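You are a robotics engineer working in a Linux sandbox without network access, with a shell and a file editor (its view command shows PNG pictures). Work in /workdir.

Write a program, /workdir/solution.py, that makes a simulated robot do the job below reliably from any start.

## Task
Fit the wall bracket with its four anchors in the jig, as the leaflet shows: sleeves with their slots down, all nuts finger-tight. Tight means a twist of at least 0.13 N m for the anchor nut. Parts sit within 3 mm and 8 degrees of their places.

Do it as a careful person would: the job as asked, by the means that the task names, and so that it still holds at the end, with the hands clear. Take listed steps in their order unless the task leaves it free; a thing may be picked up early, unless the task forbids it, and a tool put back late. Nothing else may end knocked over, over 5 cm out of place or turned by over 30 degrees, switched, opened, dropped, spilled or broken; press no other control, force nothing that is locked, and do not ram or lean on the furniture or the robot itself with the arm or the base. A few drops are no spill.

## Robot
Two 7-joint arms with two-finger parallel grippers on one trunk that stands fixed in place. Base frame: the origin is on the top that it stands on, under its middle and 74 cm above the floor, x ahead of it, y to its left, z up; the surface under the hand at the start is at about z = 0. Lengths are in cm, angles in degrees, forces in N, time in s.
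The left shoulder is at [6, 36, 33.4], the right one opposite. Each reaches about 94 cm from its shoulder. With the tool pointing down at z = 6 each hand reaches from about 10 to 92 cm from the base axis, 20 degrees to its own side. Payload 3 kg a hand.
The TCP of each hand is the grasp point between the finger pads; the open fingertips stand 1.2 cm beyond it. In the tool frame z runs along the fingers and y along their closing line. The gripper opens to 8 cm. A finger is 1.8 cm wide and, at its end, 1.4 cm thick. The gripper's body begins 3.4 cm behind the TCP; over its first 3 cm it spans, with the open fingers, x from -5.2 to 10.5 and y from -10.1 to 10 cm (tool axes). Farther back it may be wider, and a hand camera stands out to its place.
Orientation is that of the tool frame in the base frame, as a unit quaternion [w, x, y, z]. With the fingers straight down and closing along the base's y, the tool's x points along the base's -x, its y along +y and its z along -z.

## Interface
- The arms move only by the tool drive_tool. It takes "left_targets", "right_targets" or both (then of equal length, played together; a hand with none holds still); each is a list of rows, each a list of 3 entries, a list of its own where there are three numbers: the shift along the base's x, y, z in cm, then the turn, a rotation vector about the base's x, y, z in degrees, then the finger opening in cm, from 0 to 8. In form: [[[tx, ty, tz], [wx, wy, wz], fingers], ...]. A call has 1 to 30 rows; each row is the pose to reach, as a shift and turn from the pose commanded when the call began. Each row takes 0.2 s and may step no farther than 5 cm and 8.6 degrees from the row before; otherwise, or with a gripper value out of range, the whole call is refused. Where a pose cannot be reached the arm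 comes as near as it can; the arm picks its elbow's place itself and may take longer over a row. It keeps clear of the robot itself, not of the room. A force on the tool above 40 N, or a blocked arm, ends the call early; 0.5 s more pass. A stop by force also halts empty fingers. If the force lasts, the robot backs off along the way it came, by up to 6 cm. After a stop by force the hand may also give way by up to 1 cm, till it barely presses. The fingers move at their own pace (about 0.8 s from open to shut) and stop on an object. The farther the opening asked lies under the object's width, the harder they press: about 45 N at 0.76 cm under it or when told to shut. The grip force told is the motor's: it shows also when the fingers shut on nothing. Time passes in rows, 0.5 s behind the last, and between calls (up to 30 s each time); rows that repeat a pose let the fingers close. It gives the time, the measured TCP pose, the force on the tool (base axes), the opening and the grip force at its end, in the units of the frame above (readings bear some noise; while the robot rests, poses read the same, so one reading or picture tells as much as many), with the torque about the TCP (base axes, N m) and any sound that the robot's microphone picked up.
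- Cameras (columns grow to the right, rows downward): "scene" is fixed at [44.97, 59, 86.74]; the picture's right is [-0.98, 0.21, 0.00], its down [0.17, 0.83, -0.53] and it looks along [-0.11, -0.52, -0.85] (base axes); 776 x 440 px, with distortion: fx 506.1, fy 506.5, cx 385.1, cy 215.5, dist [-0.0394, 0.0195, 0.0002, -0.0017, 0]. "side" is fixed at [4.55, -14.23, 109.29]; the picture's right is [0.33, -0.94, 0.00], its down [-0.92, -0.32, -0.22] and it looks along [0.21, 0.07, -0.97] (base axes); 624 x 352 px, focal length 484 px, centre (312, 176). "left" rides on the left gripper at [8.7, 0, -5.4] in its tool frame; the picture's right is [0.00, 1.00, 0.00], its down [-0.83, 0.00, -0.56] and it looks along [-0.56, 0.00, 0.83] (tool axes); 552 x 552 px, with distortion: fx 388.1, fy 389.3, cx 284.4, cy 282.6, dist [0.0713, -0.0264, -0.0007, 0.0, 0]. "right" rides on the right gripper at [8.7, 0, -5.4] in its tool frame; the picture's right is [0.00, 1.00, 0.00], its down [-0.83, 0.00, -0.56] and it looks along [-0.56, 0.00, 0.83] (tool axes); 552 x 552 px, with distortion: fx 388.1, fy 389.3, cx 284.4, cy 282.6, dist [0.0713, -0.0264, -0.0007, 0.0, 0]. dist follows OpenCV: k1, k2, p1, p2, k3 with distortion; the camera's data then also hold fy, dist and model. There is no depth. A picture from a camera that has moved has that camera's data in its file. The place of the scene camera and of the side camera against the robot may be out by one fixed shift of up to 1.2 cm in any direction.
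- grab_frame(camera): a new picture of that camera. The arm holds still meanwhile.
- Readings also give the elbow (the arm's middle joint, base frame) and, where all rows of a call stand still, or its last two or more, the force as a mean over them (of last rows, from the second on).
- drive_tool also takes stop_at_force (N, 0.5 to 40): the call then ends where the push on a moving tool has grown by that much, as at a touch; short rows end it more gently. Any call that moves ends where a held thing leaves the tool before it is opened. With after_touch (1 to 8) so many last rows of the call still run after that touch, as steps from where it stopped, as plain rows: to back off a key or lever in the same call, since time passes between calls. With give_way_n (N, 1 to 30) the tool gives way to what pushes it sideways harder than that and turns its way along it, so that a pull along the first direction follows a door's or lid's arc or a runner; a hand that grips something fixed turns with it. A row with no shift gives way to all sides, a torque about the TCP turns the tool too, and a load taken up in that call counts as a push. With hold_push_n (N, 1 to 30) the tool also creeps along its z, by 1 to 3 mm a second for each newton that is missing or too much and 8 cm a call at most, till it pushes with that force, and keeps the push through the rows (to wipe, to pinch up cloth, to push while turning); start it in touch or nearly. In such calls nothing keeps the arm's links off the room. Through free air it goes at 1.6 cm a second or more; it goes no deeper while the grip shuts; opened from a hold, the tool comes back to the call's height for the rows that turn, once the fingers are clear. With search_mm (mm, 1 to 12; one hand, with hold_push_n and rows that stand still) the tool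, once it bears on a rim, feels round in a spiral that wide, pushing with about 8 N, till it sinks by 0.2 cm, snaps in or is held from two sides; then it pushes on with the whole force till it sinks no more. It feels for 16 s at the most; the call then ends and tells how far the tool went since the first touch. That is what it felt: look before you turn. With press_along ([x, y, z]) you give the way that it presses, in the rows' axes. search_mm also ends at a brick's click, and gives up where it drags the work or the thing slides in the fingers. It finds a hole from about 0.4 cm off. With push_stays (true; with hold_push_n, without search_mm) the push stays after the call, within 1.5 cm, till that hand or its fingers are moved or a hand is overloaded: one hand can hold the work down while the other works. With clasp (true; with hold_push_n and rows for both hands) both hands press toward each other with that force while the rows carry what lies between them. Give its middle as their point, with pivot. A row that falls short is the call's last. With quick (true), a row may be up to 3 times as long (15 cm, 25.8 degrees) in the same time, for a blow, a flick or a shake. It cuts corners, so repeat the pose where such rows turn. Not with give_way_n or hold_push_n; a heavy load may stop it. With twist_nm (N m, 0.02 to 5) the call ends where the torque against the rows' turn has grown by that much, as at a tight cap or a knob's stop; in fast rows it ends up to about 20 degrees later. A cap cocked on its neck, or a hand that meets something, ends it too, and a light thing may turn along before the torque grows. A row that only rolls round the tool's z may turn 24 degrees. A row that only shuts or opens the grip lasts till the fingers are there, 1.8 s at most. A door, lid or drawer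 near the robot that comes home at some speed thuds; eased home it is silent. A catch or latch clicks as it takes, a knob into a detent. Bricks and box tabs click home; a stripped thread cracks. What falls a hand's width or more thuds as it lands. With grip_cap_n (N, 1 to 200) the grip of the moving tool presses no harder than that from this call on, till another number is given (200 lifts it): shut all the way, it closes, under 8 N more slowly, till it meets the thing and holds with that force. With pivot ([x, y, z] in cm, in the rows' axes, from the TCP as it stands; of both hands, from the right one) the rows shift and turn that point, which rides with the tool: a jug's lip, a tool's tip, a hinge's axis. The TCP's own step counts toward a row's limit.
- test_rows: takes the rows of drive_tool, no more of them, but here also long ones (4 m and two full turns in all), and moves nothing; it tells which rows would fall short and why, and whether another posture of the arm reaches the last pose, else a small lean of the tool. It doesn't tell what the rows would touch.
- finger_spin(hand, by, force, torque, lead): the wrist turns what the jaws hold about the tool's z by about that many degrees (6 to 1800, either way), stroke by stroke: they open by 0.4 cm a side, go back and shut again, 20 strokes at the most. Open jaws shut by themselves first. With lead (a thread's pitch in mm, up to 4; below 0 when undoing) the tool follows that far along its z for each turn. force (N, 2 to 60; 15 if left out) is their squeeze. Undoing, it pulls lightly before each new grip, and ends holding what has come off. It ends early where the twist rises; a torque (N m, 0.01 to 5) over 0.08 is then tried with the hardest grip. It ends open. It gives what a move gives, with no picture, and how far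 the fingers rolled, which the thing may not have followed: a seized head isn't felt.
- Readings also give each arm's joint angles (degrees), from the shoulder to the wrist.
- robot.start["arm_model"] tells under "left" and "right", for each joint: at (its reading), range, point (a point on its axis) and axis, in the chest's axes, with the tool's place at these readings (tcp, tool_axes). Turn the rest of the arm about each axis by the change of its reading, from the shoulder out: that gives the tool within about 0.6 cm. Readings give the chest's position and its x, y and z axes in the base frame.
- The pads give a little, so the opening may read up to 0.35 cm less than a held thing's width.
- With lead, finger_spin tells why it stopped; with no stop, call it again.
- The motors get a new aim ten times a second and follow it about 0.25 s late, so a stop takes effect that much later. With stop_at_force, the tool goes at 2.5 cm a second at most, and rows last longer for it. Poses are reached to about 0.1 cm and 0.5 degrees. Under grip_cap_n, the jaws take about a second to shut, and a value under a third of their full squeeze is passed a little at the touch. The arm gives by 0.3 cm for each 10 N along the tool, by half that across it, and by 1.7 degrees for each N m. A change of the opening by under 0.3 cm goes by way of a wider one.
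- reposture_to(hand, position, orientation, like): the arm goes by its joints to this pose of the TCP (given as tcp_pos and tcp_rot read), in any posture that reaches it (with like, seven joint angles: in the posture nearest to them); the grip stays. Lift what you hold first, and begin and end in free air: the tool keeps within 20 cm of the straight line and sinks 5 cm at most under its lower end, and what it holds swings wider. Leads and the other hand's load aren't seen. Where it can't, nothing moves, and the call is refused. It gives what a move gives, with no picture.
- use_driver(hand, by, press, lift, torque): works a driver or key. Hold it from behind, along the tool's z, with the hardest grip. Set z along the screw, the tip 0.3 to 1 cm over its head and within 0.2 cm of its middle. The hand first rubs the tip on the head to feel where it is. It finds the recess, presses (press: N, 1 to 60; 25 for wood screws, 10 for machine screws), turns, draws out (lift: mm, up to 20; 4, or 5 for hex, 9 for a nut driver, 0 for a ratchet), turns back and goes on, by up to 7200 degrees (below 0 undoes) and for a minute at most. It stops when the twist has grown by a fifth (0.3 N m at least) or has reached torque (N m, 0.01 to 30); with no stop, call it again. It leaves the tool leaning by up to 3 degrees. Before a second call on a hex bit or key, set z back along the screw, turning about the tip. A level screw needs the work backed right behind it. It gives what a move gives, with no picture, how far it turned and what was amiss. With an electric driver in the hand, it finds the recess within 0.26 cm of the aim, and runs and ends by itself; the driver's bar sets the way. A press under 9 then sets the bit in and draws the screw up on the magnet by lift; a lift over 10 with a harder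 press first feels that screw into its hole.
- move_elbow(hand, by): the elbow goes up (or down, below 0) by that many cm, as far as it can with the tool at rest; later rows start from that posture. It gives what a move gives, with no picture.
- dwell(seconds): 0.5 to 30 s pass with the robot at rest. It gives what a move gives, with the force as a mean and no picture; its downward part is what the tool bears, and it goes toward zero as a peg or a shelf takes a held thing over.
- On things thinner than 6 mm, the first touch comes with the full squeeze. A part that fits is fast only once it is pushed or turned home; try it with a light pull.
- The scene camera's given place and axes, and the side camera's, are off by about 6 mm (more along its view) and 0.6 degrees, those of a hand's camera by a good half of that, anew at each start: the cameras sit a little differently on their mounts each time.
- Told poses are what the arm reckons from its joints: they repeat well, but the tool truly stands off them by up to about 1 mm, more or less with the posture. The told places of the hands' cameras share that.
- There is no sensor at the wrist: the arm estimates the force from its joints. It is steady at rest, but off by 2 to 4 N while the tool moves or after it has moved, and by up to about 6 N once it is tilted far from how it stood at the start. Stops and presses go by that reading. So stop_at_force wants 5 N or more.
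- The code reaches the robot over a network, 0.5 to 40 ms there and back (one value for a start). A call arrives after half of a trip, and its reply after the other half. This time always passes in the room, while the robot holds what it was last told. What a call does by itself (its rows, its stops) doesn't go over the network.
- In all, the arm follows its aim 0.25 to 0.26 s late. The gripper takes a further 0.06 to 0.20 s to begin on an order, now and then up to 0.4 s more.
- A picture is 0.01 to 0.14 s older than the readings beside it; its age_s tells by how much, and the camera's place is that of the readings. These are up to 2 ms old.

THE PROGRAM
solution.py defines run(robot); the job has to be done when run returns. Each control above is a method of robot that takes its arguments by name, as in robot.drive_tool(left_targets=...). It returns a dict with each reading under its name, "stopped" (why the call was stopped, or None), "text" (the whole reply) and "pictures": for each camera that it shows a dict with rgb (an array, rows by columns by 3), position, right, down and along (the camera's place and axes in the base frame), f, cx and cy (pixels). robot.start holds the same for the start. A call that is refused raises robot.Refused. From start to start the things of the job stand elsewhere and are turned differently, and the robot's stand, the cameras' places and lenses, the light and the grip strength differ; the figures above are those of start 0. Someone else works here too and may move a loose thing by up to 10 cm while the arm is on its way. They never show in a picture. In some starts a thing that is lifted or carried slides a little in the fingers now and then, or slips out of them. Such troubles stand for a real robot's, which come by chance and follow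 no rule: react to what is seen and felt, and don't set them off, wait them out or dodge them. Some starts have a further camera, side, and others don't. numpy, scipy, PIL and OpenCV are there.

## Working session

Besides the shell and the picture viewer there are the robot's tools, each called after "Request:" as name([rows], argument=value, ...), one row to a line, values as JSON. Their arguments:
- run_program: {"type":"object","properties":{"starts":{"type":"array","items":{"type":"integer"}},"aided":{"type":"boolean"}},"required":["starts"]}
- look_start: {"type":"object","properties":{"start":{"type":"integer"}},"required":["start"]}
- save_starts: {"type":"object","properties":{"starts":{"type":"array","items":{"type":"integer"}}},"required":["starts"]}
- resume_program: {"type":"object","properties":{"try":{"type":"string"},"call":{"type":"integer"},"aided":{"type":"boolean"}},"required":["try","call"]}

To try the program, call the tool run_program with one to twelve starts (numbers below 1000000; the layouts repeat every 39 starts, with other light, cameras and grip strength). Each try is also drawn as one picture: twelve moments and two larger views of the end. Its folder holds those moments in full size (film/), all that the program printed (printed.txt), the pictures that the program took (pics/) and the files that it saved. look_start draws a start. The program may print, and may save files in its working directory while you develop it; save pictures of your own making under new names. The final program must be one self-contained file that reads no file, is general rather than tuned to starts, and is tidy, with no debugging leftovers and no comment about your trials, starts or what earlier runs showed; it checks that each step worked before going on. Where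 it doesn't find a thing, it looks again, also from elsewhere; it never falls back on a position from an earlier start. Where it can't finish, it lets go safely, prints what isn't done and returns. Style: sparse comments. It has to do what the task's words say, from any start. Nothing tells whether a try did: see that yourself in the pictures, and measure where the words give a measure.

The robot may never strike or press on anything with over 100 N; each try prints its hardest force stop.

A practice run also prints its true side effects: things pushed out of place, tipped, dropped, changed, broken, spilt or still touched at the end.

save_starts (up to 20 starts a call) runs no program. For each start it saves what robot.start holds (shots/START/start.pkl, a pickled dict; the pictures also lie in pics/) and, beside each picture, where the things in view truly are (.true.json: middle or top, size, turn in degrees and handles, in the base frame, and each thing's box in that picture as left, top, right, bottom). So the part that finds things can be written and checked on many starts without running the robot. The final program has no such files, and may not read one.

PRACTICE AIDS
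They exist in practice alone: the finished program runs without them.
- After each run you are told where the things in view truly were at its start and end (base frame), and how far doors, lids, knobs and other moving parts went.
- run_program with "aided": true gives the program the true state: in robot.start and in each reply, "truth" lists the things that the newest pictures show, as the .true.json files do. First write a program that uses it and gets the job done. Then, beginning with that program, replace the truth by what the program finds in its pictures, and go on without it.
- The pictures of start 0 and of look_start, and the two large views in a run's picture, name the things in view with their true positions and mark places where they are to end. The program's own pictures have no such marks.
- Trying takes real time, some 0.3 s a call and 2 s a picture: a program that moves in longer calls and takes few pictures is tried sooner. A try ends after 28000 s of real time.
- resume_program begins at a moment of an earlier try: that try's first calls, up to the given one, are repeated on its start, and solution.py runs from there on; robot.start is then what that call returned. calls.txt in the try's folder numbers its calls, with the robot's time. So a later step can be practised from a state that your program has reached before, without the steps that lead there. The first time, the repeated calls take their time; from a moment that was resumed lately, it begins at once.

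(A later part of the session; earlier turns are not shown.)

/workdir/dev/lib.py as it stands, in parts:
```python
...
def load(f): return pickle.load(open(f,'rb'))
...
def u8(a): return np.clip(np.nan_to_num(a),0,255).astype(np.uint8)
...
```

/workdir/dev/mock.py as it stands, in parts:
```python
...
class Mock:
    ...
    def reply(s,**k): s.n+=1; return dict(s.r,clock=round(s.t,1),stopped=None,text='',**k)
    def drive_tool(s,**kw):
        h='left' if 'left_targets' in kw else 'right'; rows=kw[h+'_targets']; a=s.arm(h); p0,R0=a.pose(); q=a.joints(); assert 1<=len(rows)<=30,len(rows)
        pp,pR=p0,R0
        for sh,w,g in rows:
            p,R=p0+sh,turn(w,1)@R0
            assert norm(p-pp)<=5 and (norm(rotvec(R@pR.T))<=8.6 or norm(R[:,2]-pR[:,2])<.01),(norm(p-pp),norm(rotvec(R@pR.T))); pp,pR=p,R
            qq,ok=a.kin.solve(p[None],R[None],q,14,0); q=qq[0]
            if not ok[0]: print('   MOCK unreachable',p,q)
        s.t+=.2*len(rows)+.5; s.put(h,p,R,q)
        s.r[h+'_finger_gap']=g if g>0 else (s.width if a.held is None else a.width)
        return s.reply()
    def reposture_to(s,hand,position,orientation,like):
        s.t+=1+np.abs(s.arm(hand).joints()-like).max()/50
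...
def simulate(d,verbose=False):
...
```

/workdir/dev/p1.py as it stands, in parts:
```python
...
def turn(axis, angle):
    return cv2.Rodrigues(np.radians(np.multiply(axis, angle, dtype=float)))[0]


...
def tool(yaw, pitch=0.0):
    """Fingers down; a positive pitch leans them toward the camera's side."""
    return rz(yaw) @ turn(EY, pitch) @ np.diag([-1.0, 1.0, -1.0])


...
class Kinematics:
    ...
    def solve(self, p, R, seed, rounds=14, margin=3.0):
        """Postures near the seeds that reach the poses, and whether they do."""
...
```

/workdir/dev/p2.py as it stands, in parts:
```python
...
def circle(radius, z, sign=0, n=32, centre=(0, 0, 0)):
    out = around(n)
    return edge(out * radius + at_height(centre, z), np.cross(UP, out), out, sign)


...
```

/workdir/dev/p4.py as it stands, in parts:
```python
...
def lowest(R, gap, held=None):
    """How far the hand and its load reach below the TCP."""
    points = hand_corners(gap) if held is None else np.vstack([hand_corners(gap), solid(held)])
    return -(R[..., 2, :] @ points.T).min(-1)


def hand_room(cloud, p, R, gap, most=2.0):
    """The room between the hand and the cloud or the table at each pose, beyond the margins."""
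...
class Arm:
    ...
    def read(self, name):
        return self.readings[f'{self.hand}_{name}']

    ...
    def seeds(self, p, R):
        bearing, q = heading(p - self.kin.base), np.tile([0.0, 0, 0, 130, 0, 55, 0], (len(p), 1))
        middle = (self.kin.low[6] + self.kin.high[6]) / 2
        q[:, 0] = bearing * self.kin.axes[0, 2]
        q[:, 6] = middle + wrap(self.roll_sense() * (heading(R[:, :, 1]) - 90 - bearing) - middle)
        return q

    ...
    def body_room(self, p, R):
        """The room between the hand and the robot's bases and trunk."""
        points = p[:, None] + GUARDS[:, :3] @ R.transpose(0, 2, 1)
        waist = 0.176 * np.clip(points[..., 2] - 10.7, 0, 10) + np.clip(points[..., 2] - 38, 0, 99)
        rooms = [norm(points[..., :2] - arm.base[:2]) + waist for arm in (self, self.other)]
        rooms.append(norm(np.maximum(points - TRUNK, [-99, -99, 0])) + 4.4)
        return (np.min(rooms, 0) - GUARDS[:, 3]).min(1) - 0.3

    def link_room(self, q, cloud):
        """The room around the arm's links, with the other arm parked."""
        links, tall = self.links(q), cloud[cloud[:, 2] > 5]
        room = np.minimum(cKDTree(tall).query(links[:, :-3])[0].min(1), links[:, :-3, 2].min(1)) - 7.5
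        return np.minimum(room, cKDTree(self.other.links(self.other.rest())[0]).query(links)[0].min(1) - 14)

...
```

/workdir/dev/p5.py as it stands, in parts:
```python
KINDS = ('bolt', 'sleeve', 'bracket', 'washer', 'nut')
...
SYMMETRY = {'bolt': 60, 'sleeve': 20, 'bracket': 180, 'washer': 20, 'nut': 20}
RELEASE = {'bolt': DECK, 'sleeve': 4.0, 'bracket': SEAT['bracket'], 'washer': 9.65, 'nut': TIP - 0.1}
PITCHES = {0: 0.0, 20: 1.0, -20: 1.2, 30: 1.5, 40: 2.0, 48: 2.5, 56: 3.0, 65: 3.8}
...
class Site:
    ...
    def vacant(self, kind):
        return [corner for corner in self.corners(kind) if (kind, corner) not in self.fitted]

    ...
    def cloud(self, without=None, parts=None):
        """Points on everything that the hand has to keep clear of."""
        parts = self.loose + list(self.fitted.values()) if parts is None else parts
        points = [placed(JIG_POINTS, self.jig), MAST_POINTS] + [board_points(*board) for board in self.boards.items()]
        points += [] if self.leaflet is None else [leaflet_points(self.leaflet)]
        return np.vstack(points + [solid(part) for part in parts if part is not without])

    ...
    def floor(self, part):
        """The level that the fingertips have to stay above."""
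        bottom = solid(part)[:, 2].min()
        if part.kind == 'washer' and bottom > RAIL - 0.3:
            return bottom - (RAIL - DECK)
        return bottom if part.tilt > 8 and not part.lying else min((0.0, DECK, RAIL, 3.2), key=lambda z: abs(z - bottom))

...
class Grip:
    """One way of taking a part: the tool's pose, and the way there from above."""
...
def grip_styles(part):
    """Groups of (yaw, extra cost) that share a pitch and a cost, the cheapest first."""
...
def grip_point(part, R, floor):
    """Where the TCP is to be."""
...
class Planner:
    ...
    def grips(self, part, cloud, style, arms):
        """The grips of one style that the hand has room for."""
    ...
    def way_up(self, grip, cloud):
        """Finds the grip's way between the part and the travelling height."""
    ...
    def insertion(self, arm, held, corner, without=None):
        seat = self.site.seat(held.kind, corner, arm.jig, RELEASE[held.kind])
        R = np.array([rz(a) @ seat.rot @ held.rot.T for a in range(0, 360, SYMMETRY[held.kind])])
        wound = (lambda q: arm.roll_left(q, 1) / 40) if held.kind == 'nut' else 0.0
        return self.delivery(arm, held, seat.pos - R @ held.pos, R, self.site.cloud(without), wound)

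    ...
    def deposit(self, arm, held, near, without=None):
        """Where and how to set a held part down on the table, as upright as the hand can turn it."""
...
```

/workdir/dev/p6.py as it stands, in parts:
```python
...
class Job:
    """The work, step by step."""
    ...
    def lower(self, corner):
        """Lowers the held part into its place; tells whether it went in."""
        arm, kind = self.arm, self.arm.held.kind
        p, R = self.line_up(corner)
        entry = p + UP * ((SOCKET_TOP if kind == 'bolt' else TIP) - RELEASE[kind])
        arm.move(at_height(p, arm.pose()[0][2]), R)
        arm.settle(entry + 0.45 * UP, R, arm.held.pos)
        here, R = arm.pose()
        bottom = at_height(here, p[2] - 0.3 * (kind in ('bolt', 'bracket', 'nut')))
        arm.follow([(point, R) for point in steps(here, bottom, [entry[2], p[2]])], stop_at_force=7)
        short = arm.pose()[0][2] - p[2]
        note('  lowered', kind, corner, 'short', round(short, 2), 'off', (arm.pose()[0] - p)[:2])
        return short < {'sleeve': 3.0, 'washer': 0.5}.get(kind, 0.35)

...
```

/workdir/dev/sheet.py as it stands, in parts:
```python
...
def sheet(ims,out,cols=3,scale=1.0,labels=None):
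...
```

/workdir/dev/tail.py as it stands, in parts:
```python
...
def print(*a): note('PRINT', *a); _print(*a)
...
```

```bash
cd /workdir/dev; sed -i "s/'washer': 9.65, 'nut': TIP - 0.1/'washer': 9.9, 'nut': TIP - 0.1/" p5.py; sed -i "s/{'sleeve': 3.0, 'washer': 0.5}.get(kind, 0.35)/(3.0 if kind == 'sleeve' else 0.33)/" p6.py
python3 - <<'EOF'
s=open('mock.py').read()
s=s.replace("            p,R=p0+sh,turn(w,1)@R0\n","            p,R=p0+sh,turn(w,1)@R0\n            if kw.get('stop_at_force')==6: p[2]=max(p[2],lowest(R,2))\n")
s=s.replace("s.reply()\n    def reposture_to","dict(s.reply(),stopped='touch' if kw.get('stop_at_force')==6 else None)\n    def reposture_to")
open('mock.py','w').write(s)
EOF
(python3 mock.py 3 4 10 14 19 > m1.txt 2>&1 &  python3 mock.py 20 32 33 36 37 > m2.txt 2>&1; wait); cat m1.txt m2.txt | sed 's/cost \([0-9.]*\).*/c\1/; s/ s0\...>/>/' | grep -v "pitch 0 c0" | cut -c1-150
```

```text
===== 3
set aside nut [24.03  0.01  1.43] pitch 0
set aside nut [32.03  0.01  1.4 ] pitch 0
pick right <nut [30.92  6.28  0.66] y45 t17> yaw 75 pitch 20 c2.48
set aside nut [30.21 -5.89  1.58] pitch 36
pick right <bolt [22.21 34.21  5.83] y0 t0> yaw -216 pitch 0 c1.14
pick right <bolt [21.39 39.17  5.9 ] y-0 t0> yaw -192 pitch -20 c1.62
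pick left <bolt [19.94 49.04  5.85] y0 t0> yaw 48 pitch 40 c2.94
pick left <bolt [20.72 44.15  5.88] y0 t0> yaw 24 pitch 40 c2.84
pick left <sleeve [35.07 48.93  2.92] y-0 t0> yaw 0 pitch 20 c1.18
pick right <sleeve [17.99 24.86  2.95] y-0 t0> yaw -12 pitch 20 c1.78
pick left <washer [16.94 -7.38  2.1 ] y0 t0> yaw -60 pitch 0 c1.54
pick right <washer [16.55 -2.41  2.1 ] y0 t0> yaw -240 pitch 0 c2.1
pick right <washer [16.14  2.57  2.12] y0 t0> yaw 72 pitch 20 c2.71
3 ok sim 496 calls 275 cpu 10
===== 4
set aside nut [41.96  2.06  1.37] pitch 0
pick right <bolt [24.35 42.48  5.9 ] y0 t0> yaw -216 pitch -20 c1.73
pick right <bolt [24.96 47.49  5.8 ] y0 t0> yaw 72 pitch -20 c1.86
pick left <sleeve [15.62 45.85  2.9 ] y-0 t0> yaw 48 pitch 48 c3.26
Trying again: no hand can get at a sleeve
Trying again: no hand can get at a sleeve
Trying again: no hand can get at a sleeve
Trying again: no hand can get at a sleeve
Trying again: no hand can get at a sleeve
Trying again: no hand can get at a sleeve
Trying again: no hand can get at a sleeve
Trying again: no hand can get at a sleeve
Trying again: no hand can get at a sleeve
4 FAIL no hand can get at a sleeve sim 197 calls 115 cpu 7
===== 10
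set aside sleeve [ 30.01 -10.04   5.2 ] pitch 0
set aside nut [46.01  9.96  1.39] pitch 0
set aside sleeve [ 38.01 -20.04   5.2 ] pitch 0
set aside bracket [ 50.01 -36.04   3.42] pitch 0
pick right <bolt [18.77 26.08  5.82] y0 t0> yaw -252 pitch 0 c1.03
pick left <sleeve [37.38 41.5   0.79] y-8 t91> yaw -8 pitch 42 c1.57
pick right <washer [22.47 -7.43  2.12] y0 t0> yaw 48 pitch 0 c1.33
pick left <washer [ 21.27 -12.27   2.11] y0 t0> yaw -84 pitch 0 c1.51
pick left <washer [ 18.87 -21.99   2.09] y0 t0> yaw -84 pitch 0 c1.06
pick left <washer [ 20.06 -17.13   2.08] y0 t0> yaw -84 pitch 0 c1.0
pick left <nut [46.01  9.96  0.5 ] y-150 t0> yaw -180 pitch 20 c2.25
set aside nut [46.04 19.98  1.59] pitch 20
Trying again: no hand can get at a nut
Trying again: no hand can get at a nut
Trying again: no hand can get at a nut
Trying again: no hand can get at a nut
Trying again: no hand can get at a nut
Trying again: no hand can get at a nut
Trying again: no hand can get at a nut
Trying again: no hand can get at a nut
Trying again: no hand can get at a nut
10 FAIL no hand can get at a nut sim 478 calls 279 cpu 14
===== 14
set aside nut [28.02  0.01  1.36] pitch 0
pick right <bolt [26.66 42.79  5.81] y0 t0> yaw -120 pitch 20 c1.55
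pick right <bolt [25.96 47.74  5.82] y0 t0> yaw -108 pitch 20 c1.77
pick left <bolt [25.26 52.69  5.83] y-0 t0> yaw 36 pitch 20 c2.13
pick left <sleeve [39.51 17.95  2.96] y-0 t0> yaw -96 pitch 0 c1.06
pick right <sleeve [21.53 28.62  3.01] y-0 t0> yaw -192 pitch 0 c1.46
pick left <sleeve [17.78 55.57  3.  ] y-0 t0> yaw 60 pitch 30 c2.41
pick left <sleeve [17.19 46.59  2.97] y-0 t0> yaw 72 pitch 48 c3.18
pick left <washer [21.56 -6.86  2.07] y0 t0> yaw -264 pitch 0 c1.0
pick right <washer [ 23.42 -16.68   2.04] y0 t0> yaw -72 pitch 0 c2.37
pick left <washer [ 22.49 -11.76   2.05] y0 t0> yaw -60 pitch 0 c1.59
Trying again: no hand can get at a nut
Trying again: no hand can get at a nut
Trying again: no hand can get at a nut
Trying again: no hand can get at a nut
Trying again: no hand can get at a nut
Trying again: no hand can get at a nut
Trying again: no hand can get at a nut
Trying again: no hand can get at a nut
Trying again: no hand can get at a nut
14 FAIL no hand can get at a nut sim 463 calls 250 cpu 8
===== 19
set aside sleeve [28.04  9.94  5.2 ] pitch 0
pick right <nut [ 32.85 -14.87   1.61] y28 t0> yaw -194 pitch 0 c3.3
set aside nut [ 50.05 -36.06   1.44] pitch 0
pick right <bolt [16.98 16.61  5.8 ] y0 t0> yaw -180 pitch 20 c1.08
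pick right <washer [ 24.02 -47.2    2.06] y0 t0> yaw -84 pitch 20 c3.63
Trying again: no hand can get at a washer
Trying again: no hand can get at a washer
Trying again: no hand can get at a washer
Trying again: no hand can get at a washer
Trying again: no hand can get at a washer
Trying again: no hand can get at a washer
Trying again: no hand can get at a washer
Trying again: no hand can get at a washer
Trying again: no hand can get at a washer
19 FAIL no hand can get at a washer sim 290 calls 168 cpu 16
===== 20
pick right <bolt [16.72 24.42  5.84] y-0 t0> yaw -228 pitch -20 c1.27
pick right <bolt [19.   28.95  5.86] y0 t0> yaw -228 pitch -20 c1.35
pick right <bolt [21.25 33.35  5.88] y0 t0> yaw -216 pitch -20 c1.31
pick left <sleeve [30.66 48.11  2.9 ] y-0 t0> yaw 24 pitch 20 c1.42
Trying again: no hand can get at a sleeve
Trying again: no hand can get at a sleeve
Trying again: no hand can get at a sleeve
Trying again: no hand can get at a sleeve
Trying again: no hand can get at a sleeve
Trying again: no hand can get at a sleeve
Trying again: no hand can get at a sleeve
Trying again: no hand can get at a sleeve
Trying again: no hand can get at a sleeve
20 FAIL no hand can get at a sleeve sim 170 calls 101 cpu 4
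===== 32
set aside sleeve [44.04 -6.    5.2 ] pitch 0
pick right <bolt [21.48 41.43  5.85] y-0 t0> yaw -192 pitch 0 c1.49
pick left <sleeve [23.09 48.75  2.92] y0 t0> yaw 36 pitch 30 c2.58
Trying again: no hand can get at a sleeve
Trying again: no hand can get at a sleeve
Trying again: no hand can get at a sleeve
Trying again: no hand can get at a sleeve
Trying again: no hand can get at a sleeve
Trying again: no hand can get at a sleeve
Trying again: no hand can get at a sleeve
Trying again: no hand can get at a sleeve
Trying again: no hand can get at a sleeve
32 FAIL no hand can get at a sleeve sim 194 calls 116 cpu 4
===== 33
set aside sleeve [24.02  5.98  5.2 ] pitch 0
pick left <sleeve [38.8  14.45  0.8 ] y0 t89> yaw -180 pitch 0 c3.42
pick left <washer [ 28.87 -34.63   2.11] y0 t0> yaw -72 pitch 0 c1.05
pick left <washer [ 28.66 -29.67   2.13] y0 t0> yaw -252 pitch 0 c1.15
pick left <washer [ 29.06 -39.62   2.13] y0 t0> yaw -264 pitch 0 c1.46
pick right <washer [ 29.29 -44.66   2.14] y0 t0> yaw -240 pitch 0 c2.15
pick left <nut [ 22.34 -15.49   0.39] y18 t0> yaw -12 pitch -20 c1.5
set aside nut [23.99  6.    1.7 ] pitch -20
33 ok sim 453 calls 255 cpu 7
===== 36
set aside sleeve [37.95 15.92  5.2 ] pitch 0
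pick left <nut [ 30.64 -11.72   1.42] y25 t4> yaw -5 pitch 0 c2.0
set aside nut [49.99 31.99  1.66] pitch -4
Trying again: there was no clear way
set aside bracket [ 41.95 -34.08   3.41] pitch 0
set aside bracket [ 41.95 -34.08   3.41] pitch 0
pick right <bolt [12.79 21.34  5.76] y-0 t0> yaw -36 pitch 20 c1.3
pick right <sleeve [35.81  8.8   0.82] y1 t90> yaw 1 pitch 20 c3.86
set aside sleeve [38.7   8.36  4.64] pitch -25
pick right <washer [ 27.86 -46.23   2.11] y0 t0> yaw -264 pitch 0 c1.79
pick left <washer [ 24.92 -36.68   2.1 ] y0 t0> yaw -60 pitch 0 c2.28
pick left <washer [ 26.41 -41.45   2.11] y0 t0> yaw -84 pitch -20 c2.89
Trying again: no hand can get at a washer
Trying again: no hand can get at a washer
Trying again: no hand can get at a washer
Trying again: no hand can get at a washer
Trying again: no hand can get at a washer
Trying again: no hand can get at a washer
Trying again: no hand can get at a washer
Trying again: no hand can get at a washer
36 FAIL no hand can get at a washer sim 412 calls 233 cpu 13
===== 37
pick left <nut [29.96  0.37  1.61] y40 t0> yaw -50 pitch 0 c2.57
set aside nut [46.    9.98  1.44] pitch 0
pick left <sleeve [39.61 38.88  0.93] y98 t89> yaw -262 pitch 42 c1.58
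pick left <sleeve [ 27.2  -12.68   2.94] y-0 t0> yaw -144 pitch 20 c1.31
pick left <washer [ 29.13 -24.97   2.09] y0 t0> yaw -72 pitch 0 c1.55
pick left <washer [ 29.12 -29.97   2.07] y0 t0> yaw -72 pitch 0 c1.03
pick left <washer [ 29.11 -34.96   2.08] y0 t0> yaw -72 pitch 0 c1.12
pick left <washer [ 29.12 -19.97   2.1 ] y0 t0> yaw -252 pitch 0 c1.19
37 ok sim 430 calls 244 cpu 6
```

```bash
cd /workdir/dev; cat > why.py <<'EOF'
from mock import *
def draw(site,marks=(),sc=7):
    im=np.full((72*sc,130*sc,3),255,np.uint8); c=site.cloud(); c=c[np.argsort(c[:,2])]
    P=lambda p:(int((site.jig[1]+65-p[1])*sc),int((68-p[0])*sc))
    col=cv2.applyColorMap(u8(c[:,2]/14*255)[:,None],cv2.COLORMAP_JET)[:,0]
    for p,k in zip(c,col): cv2.circle(im,P(p),1,tuple(map(int,k[::-1])),-1)
    for b in ((6.44,36),(6.44,-36)): cv2.circle(im,P(b),8*sc,(0,0,0),1)
    for m in marks: cv2.circle(im,P(m),2*sc,(255,0,255),1)
    return im
def why(job,part,corner=None,scenery=None):
    pl=job.planner; cloud=job.site.cloud(part,scenery); print('WHY',part)
    for style in grip_styles(part):
        pitch,base,yaws=style; start=part.yaw if part.lying or part.kind in ('bracket','nut') else 0
        R=np.array([tool(start+y,pitch) for y,_ in yaws]); p=np.array([grip_point(part,r,job.site.floor(part)) for r in R]); g=Grip(job.arms[0],part,p[0],R[0],0)
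        room=hand_room(cloud,p,R,g.gap); line='  p%3d best room %.2f (%d ok)'%(pitch,room.max(),(room>0).sum())
        for arm in job.arms:
            body=arm.body_room(p,R); q,ok=arm.kin.solve(p,R,arm.seeds(p,R),24); lr=arm.link_room(q,cloud); m=room>0
            G=list(pl.grips(part,cloud,style,[arm])); W=[g for g in G if pl.way_up(g,cloud)]
            I=[g for g in W if corner is not None and pl.insertion(arm,g.held,corner,part)]; D=[g for g in W[:2] if pl.deposit(arm,g.held,g.p,part)]
            line+=' | %s body %d ik %d link %d rate %d way %d ins %d dep %d'%(arm.hand[0],(m&(body>0)).sum(),(m&(body>0)&ok).sum(),(m&(body>0)&ok&(lr>0)).sum(),len(G),len(W),len(I),len(D))
        print(line)
if __name__=='__main__':
    D=load('sites.pkl'); ims=[]; lib.note=lambda *a:None
    rec=Job.recover
    for k in map(int,sys.argv[1:]):
        def stop(job):
            kind=[k for k in KINDS if job.site.vacant(k)][0]; P=[p for p in job.site.loose if p.kind==kind]
            for p in P: why(job,p,job.site.vacant(kind)[0])
            ims.append(draw(job.site,[p.middle for p in P])); raise KeyError
        Job.recover=stop; print('=====',k)
        try: simulate(D[k])
        except KeyError: pass
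    sheet(ims,'/tmp/w.png',2,1.0,sys.argv[1:])
EOF
python3 why.py 4 10 14 19 20 32
```

```text
===== 4
Trying again: no hand can get at a sleeve
WHY <sleeve [35.67 31.3   0.73] y17 t90 s0.58>
  p 50 best room -0.12 (0 ok) | l body 0 ik 0 link 0 rate 0 way 0 ins 0 dep 0 | r body 0 ik 0 link 0 rate 0 way 0 ins 0 dep 0
  p 58 best room -0.83 (0 ok) | l body 0 ik 0 link 0 rate 0 way 0 ins 0 dep 0 | r body 0 ik 0 link 0 rate 0 way 0 ins 0 dep 0
  p 42 best room -0.12 (0 ok) | l body 0 ik 0 link 0 rate 0 way 0 ins 0 dep 0 | r body 0 ik 0 link 0 rate 0 way 0 ins 0 dep 0
  p-25 best room -0.12 (0 ok) | l body 0 ik 0 link 0 rate 0 way 0 ins 0 dep 0 | r body 0 ik 0 link 0 rate 0 way 0 ins 0 dep 0
  p-12 best room -0.12 (0 ok) | l body 0 ik 0 link 0 rate 0 way 0 ins 0 dep 0 | r body 0 ik 0 link 0 rate 0 way 0 ins 0 dep 0
  p  0 best room -0.12 (0 ok) | l body 0 ik 0 link 0 rate 0 way 0 ins 0 dep 0 | r body 0 ik 0 link 0 rate 0 way 0 ins 0 dep 0
  p 20 best room -0.12 (0 ok) | l body 0 ik 0 link 0 rate 0 way 0 ins 0 dep 0 | r body 0 ik 0 link 0 rate 0 way 0 ins 0 dep 0
===== 10
Trying again: no hand can get at a nut
WHY <nut [31.37  4.73  1.66] y19 t0 s0.71>
  p  0 best room -0.12 (0 ok) | l body 0 ik 0 link 0 rate 0 way 0 ins 0 dep 0 | r body 0 ik 0 link 0 rate 0 way 0 ins 0 dep 0
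  p 20 best room -0.08 (0 ok) | l body 0 ik 0 link 0 rate 0 way 0 ins 0 dep 0 | r body 0 ik 0 link 0 rate 0 way 0 ins 0 dep 0
  p-20 best room -0.08 (0 ok) | l body 0 ik 0 link 0 rate 0 way 0 ins 0 dep 0 | r body 0 ik 0 link 0 rate 0 way 0 ins 0 dep 0
  p 30 best room -0.04 (0 ok) | l body 0 ik 0 link 0 rate 0 way 0 ins 0 dep 0 | r body 0 ik 0 link 0 rate 0 way 0 ins 0 dep 0
  p 40 best room -0.09 (0 ok) | l body 0 ik 0 link 0 rate 0 way 0 ins 0 dep 0 | r body 0 ik 0 link 0 rate 0 way 0 ins 0 dep 0
  p 48 best room -0.12 (0 ok) | l body 0 ik 0 link 0 rate 0 way 0 ins 0 dep 0 | r body 0 ik 0 link 0 rate 0 way 0 ins 0 dep 0
===== 14
Trying again: no hand can get at a nut
WHY <nut [24.81 25.74  0.88] y-7 t90 s0.61>
  p 45 best room -0.12 (0 ok) | l body 0 ik 0 link 0 rate 0 way 0 ins 0 dep 0 | r body 0 ik 0 link 0 rate 0 way 0 ins 0 dep 0
  p 35 best room -0.12 (0 ok) | l body 0 ik 0 link 0 rate 0 way 0 ins 0 dep 0 | r body 0 ik 0 link 0 rate 0 way 0 ins 0 dep 0
  p 20 best room -0.03 (0 ok) | l body 0 ik 0 link 0 rate 0 way 0 ins 0 dep 0 | r body 0 ik 0 link 0 rate 0 way 0 ins 0 dep 0
  p  0 best room -0.12 (0 ok) | l body 0 ik 0 link 0 rate 0 way 0 ins 0 dep 0 | r body 0 ik 0 link 0 rate 0 way 0 ins 0 dep 0
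  p 20 best room -0.12 (0 ok) | l body 0 ik 0 link 0 rate 0 way 0 ins 0 dep 0 | r body 0 ik 0 link 0 rate 0 way 0 ins 0 dep 0
===== 19
Trying again: no hand can get at a washer
WHY <washer [ 23.68 -42.21   2.04] y0 t0 s0.74>
  p  0 best room 0.37 (16 ok) | l body 6 ik 0 link 0 rate 0 way 0 ins 0 dep 0 | r body 6 ik 3 link 3 rate 0 way 0 ins 0 dep 0
  p 20 best room 0.10 (16 ok) | l body 5 ik 1 link 1 rate 1 way 0 ins 0 dep 0 | r body 5 ik 1 link 1 rate 1 way 0 ins 0 dep 0
  p-20 best room 0.10 (16 ok) | l body 5 ik 1 link 1 rate 1 way 0 ins 0 dep 0 | r body 5 ik 0 link 0 rate 0 way 0 ins 0 dep 0
  p 30 best room 0.03 (3 ok) | l body 0 ik 0 link 0 rate 0 way 0 ins 0 dep 0 | r body 0 ik 0 link 0 rate 0 way 0 ins 0 dep 0
  p 40 best room 0.01 (1 ok) | l body 1 ik 0 link 0 rate 0 way 0 ins 0 dep 0 | r body 1 ik 0 link 0 rate 0 way 0 ins 0 dep 0
  p 48 best room 0.00 (1 ok) | l body 0 ik 0 link 0 rate 0 way 0 ins 0 dep 0 | r body 0 ik 0 link 0 rate 0 way 0 ins 0 dep 0
WHY <washer [ 23.33 -37.22   2.05] y0 t0 s0.70>
  p  0 best room 0.38 (14 ok) | l body 2 ik 2 link 2 rate 2 way 0 ins 0 dep 0 | r body 2 ik 0 link 0 rate 0 way 0 ins 0 dep 0
  p 20 best room 0.10 (14 ok) | l body 2 ik 0 link 0 rate 0 way 0 ins 0 dep 0 | r body 2 ik 0 link 0 rate 0 way 0 ins 0 dep 0
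  p-20 best room 0.10 (14 ok) | l body 2 ik 0 link 0 rate 0 way 0 ins 0 dep 0 | r body 2 ik 0 link 0 rate 0 way 0 ins 0 dep 0
  p 30 best room 0.01 (1 ok) | l body 0 ik 0 link 0 rate 0 way 0 ins 0 dep 0 | r body 0 ik 0 link 0 rate 0 way 0 ins 0 dep 0
  p 40 best room 0.02 (2 ok) | l body 0 ik 0 link 0 rate 0 way 0 ins 0 dep 0 | r body 0 ik 0 link 0 rate 0 way 0 ins 0 dep 0
  p 48 best room -0.03 (0 ok) | l body 0 ik 0 link 0 rate 0 way 0 ins 0 dep 0 | r body 0 ik 0 link 0 rate 0 way 0 ins 0 dep 0
WHY <washer [ 22.97 -32.23   2.07] y0 t0 s0.60>
  p  0 best room 0.40 (14 ok) | l body 2 ik 2 link 2 rate 2 way 0 ins 0 dep 0 | r body 2 ik 1 link 1 rate 0 way 0 ins 0 dep 0
  p 20 best room 0.13 (14 ok) | l body 1 ik 1 link 1 rate 1 way 0 ins 0 dep 0 | r body 1 ik 0 link 0 rate 0 way 0 ins 0 dep 0
  p-20 best room 0.13 (14 ok) | l body 1 ik 1 link 1 rate 1 way 0 ins 0 dep 0 | r body 1 ik 0 link 0 rate 0 way 0 ins 0 dep 0
  p 30 best room 0.03 (10 ok) | l body 1 ik 1 link 0 rate 0 way 0 ins 0 dep 0 | r body 1 ik 1 link 1 rate 1 way 0 ins 0 dep 0
  p 40 best room 0.04 (1 ok) | l body 0 ik 0 link 0 rate 0 way 0 ins 0 dep 0 | r body 0 ik 0 link 0 rate 0 way 0 ins 0 dep 0
  p 48 best room -0.01 (0 ok) | l body 0 ik 0 link 0 rate 0 way 0 ins 0 dep 0 | r body 0 ik 0 link 0 rate 0 way 0 ins 0 dep 0
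===== 20
Trying again: no hand can get at a sleeve
WHY <sleeve [41.7  22.18  0.81] y11 t90 s0.56>
  p 50 best room -0.40 (0 ok) | l body 0 ik 0 link 0 rate 0 way 0 ins 0 dep 0 | r body 0 ik 0 link 0 rate 0 way 0 ins 0 dep 0
  p 58 best room -0.83 (0 ok) | l body 0 ik 0 link 0 rate 0 way 0 ins 0 dep 0 | r body 0 ik 0 link 0 rate 0 way 0 ins 0 dep 0
  p 42 best room -0.40 (0 ok) | l body 0 ik 0 link 0 rate 0 way 0 ins 0 dep 0 | r body 0 ik 0 link 0 rate 0 way 0 ins 0 dep 0
  p-25 best room -0.40 (0 ok) | l body 0 ik 0 link 0 rate 0 way 0 ins 0 dep 0 | r body 0 ik 0 link 0 rate 0 way 0 ins 0 dep 0
  p-12 best room -0.27 (0 ok) | l body 0 ik 0 link 0 rate 0 way 0 ins 0 dep 0 | r body 0 ik 0 link 0 rate 0 way 0 ins 0 dep 0
  p  0 best room -0.40 (0 ok) | l body 0 ik 0 link 0 rate 0 way 0 ins 0 dep 0 | r body 0 ik 0 link 0 rate 0 way 0 ins 0 dep 0
  p 20 best room -0.36 (0 ok) | l body 0 ik 0 link 0 rate 0 way 0 ins 0 dep 0 | r body 0 ik 0 link 0 rate 0 way 0 ins 0 dep 0
===== 32
Trying again: no hand can get at a sleeve
WHY <sleeve [44.88 40.4   0.85] y22 t89 s0.56>
  p 50 best room -0.40 (0 ok) | l body 0 ik 0 link 0 rate 0 way 0 ins 0 dep 0 | r body 0 ik 0 link 0 rate 0 way 0 ins 0 dep 0
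  p 58 best room -0.83 (0 ok) | l body 0 ik 0 link 0 rate 0 way 0 ins 0 dep 0 | r body 0 ik 0 link 0 rate 0 way 0 ins 0 dep 0
  p 42 best room -0.40 (0 ok) | l body 0 ik 0 link 0 rate 0 way 0 ins 0 dep 0 | r body 0 ik 0 link 0 rate 0 way 0 ins 0 dep 0
  p-25 best room -0.40 (0 ok) | l body 0 ik 0 link 0 rate 0 way 0 ins 0 dep 0 | r body 0 ik 0 link 0 rate 0 way 0 ins 0 dep 0
  p-12 best room -0.40 (0 ok) | l body 0 ik 0 link 0 rate 0 way 0 ins 0 dep 0 | r body 0 ik 0 link 0 rate 0 way 0 ins 0 dep 0
  p  0 best room -0.40 (0 ok) | l body 0 ik 0 link 0 rate 0 way 0 ins 0 dep 0 | r body 0 ik 0 link 0 rate 0 way 0 ins 0 dep 0
  p 20 best room -0.40 (0 ok) | l body 0 ik 0 link 0 rate 0 way 0 ins 0 dep 0 | r body 0 ik 0 link 0 rate 0 way 0 ins 0 dep 0
```

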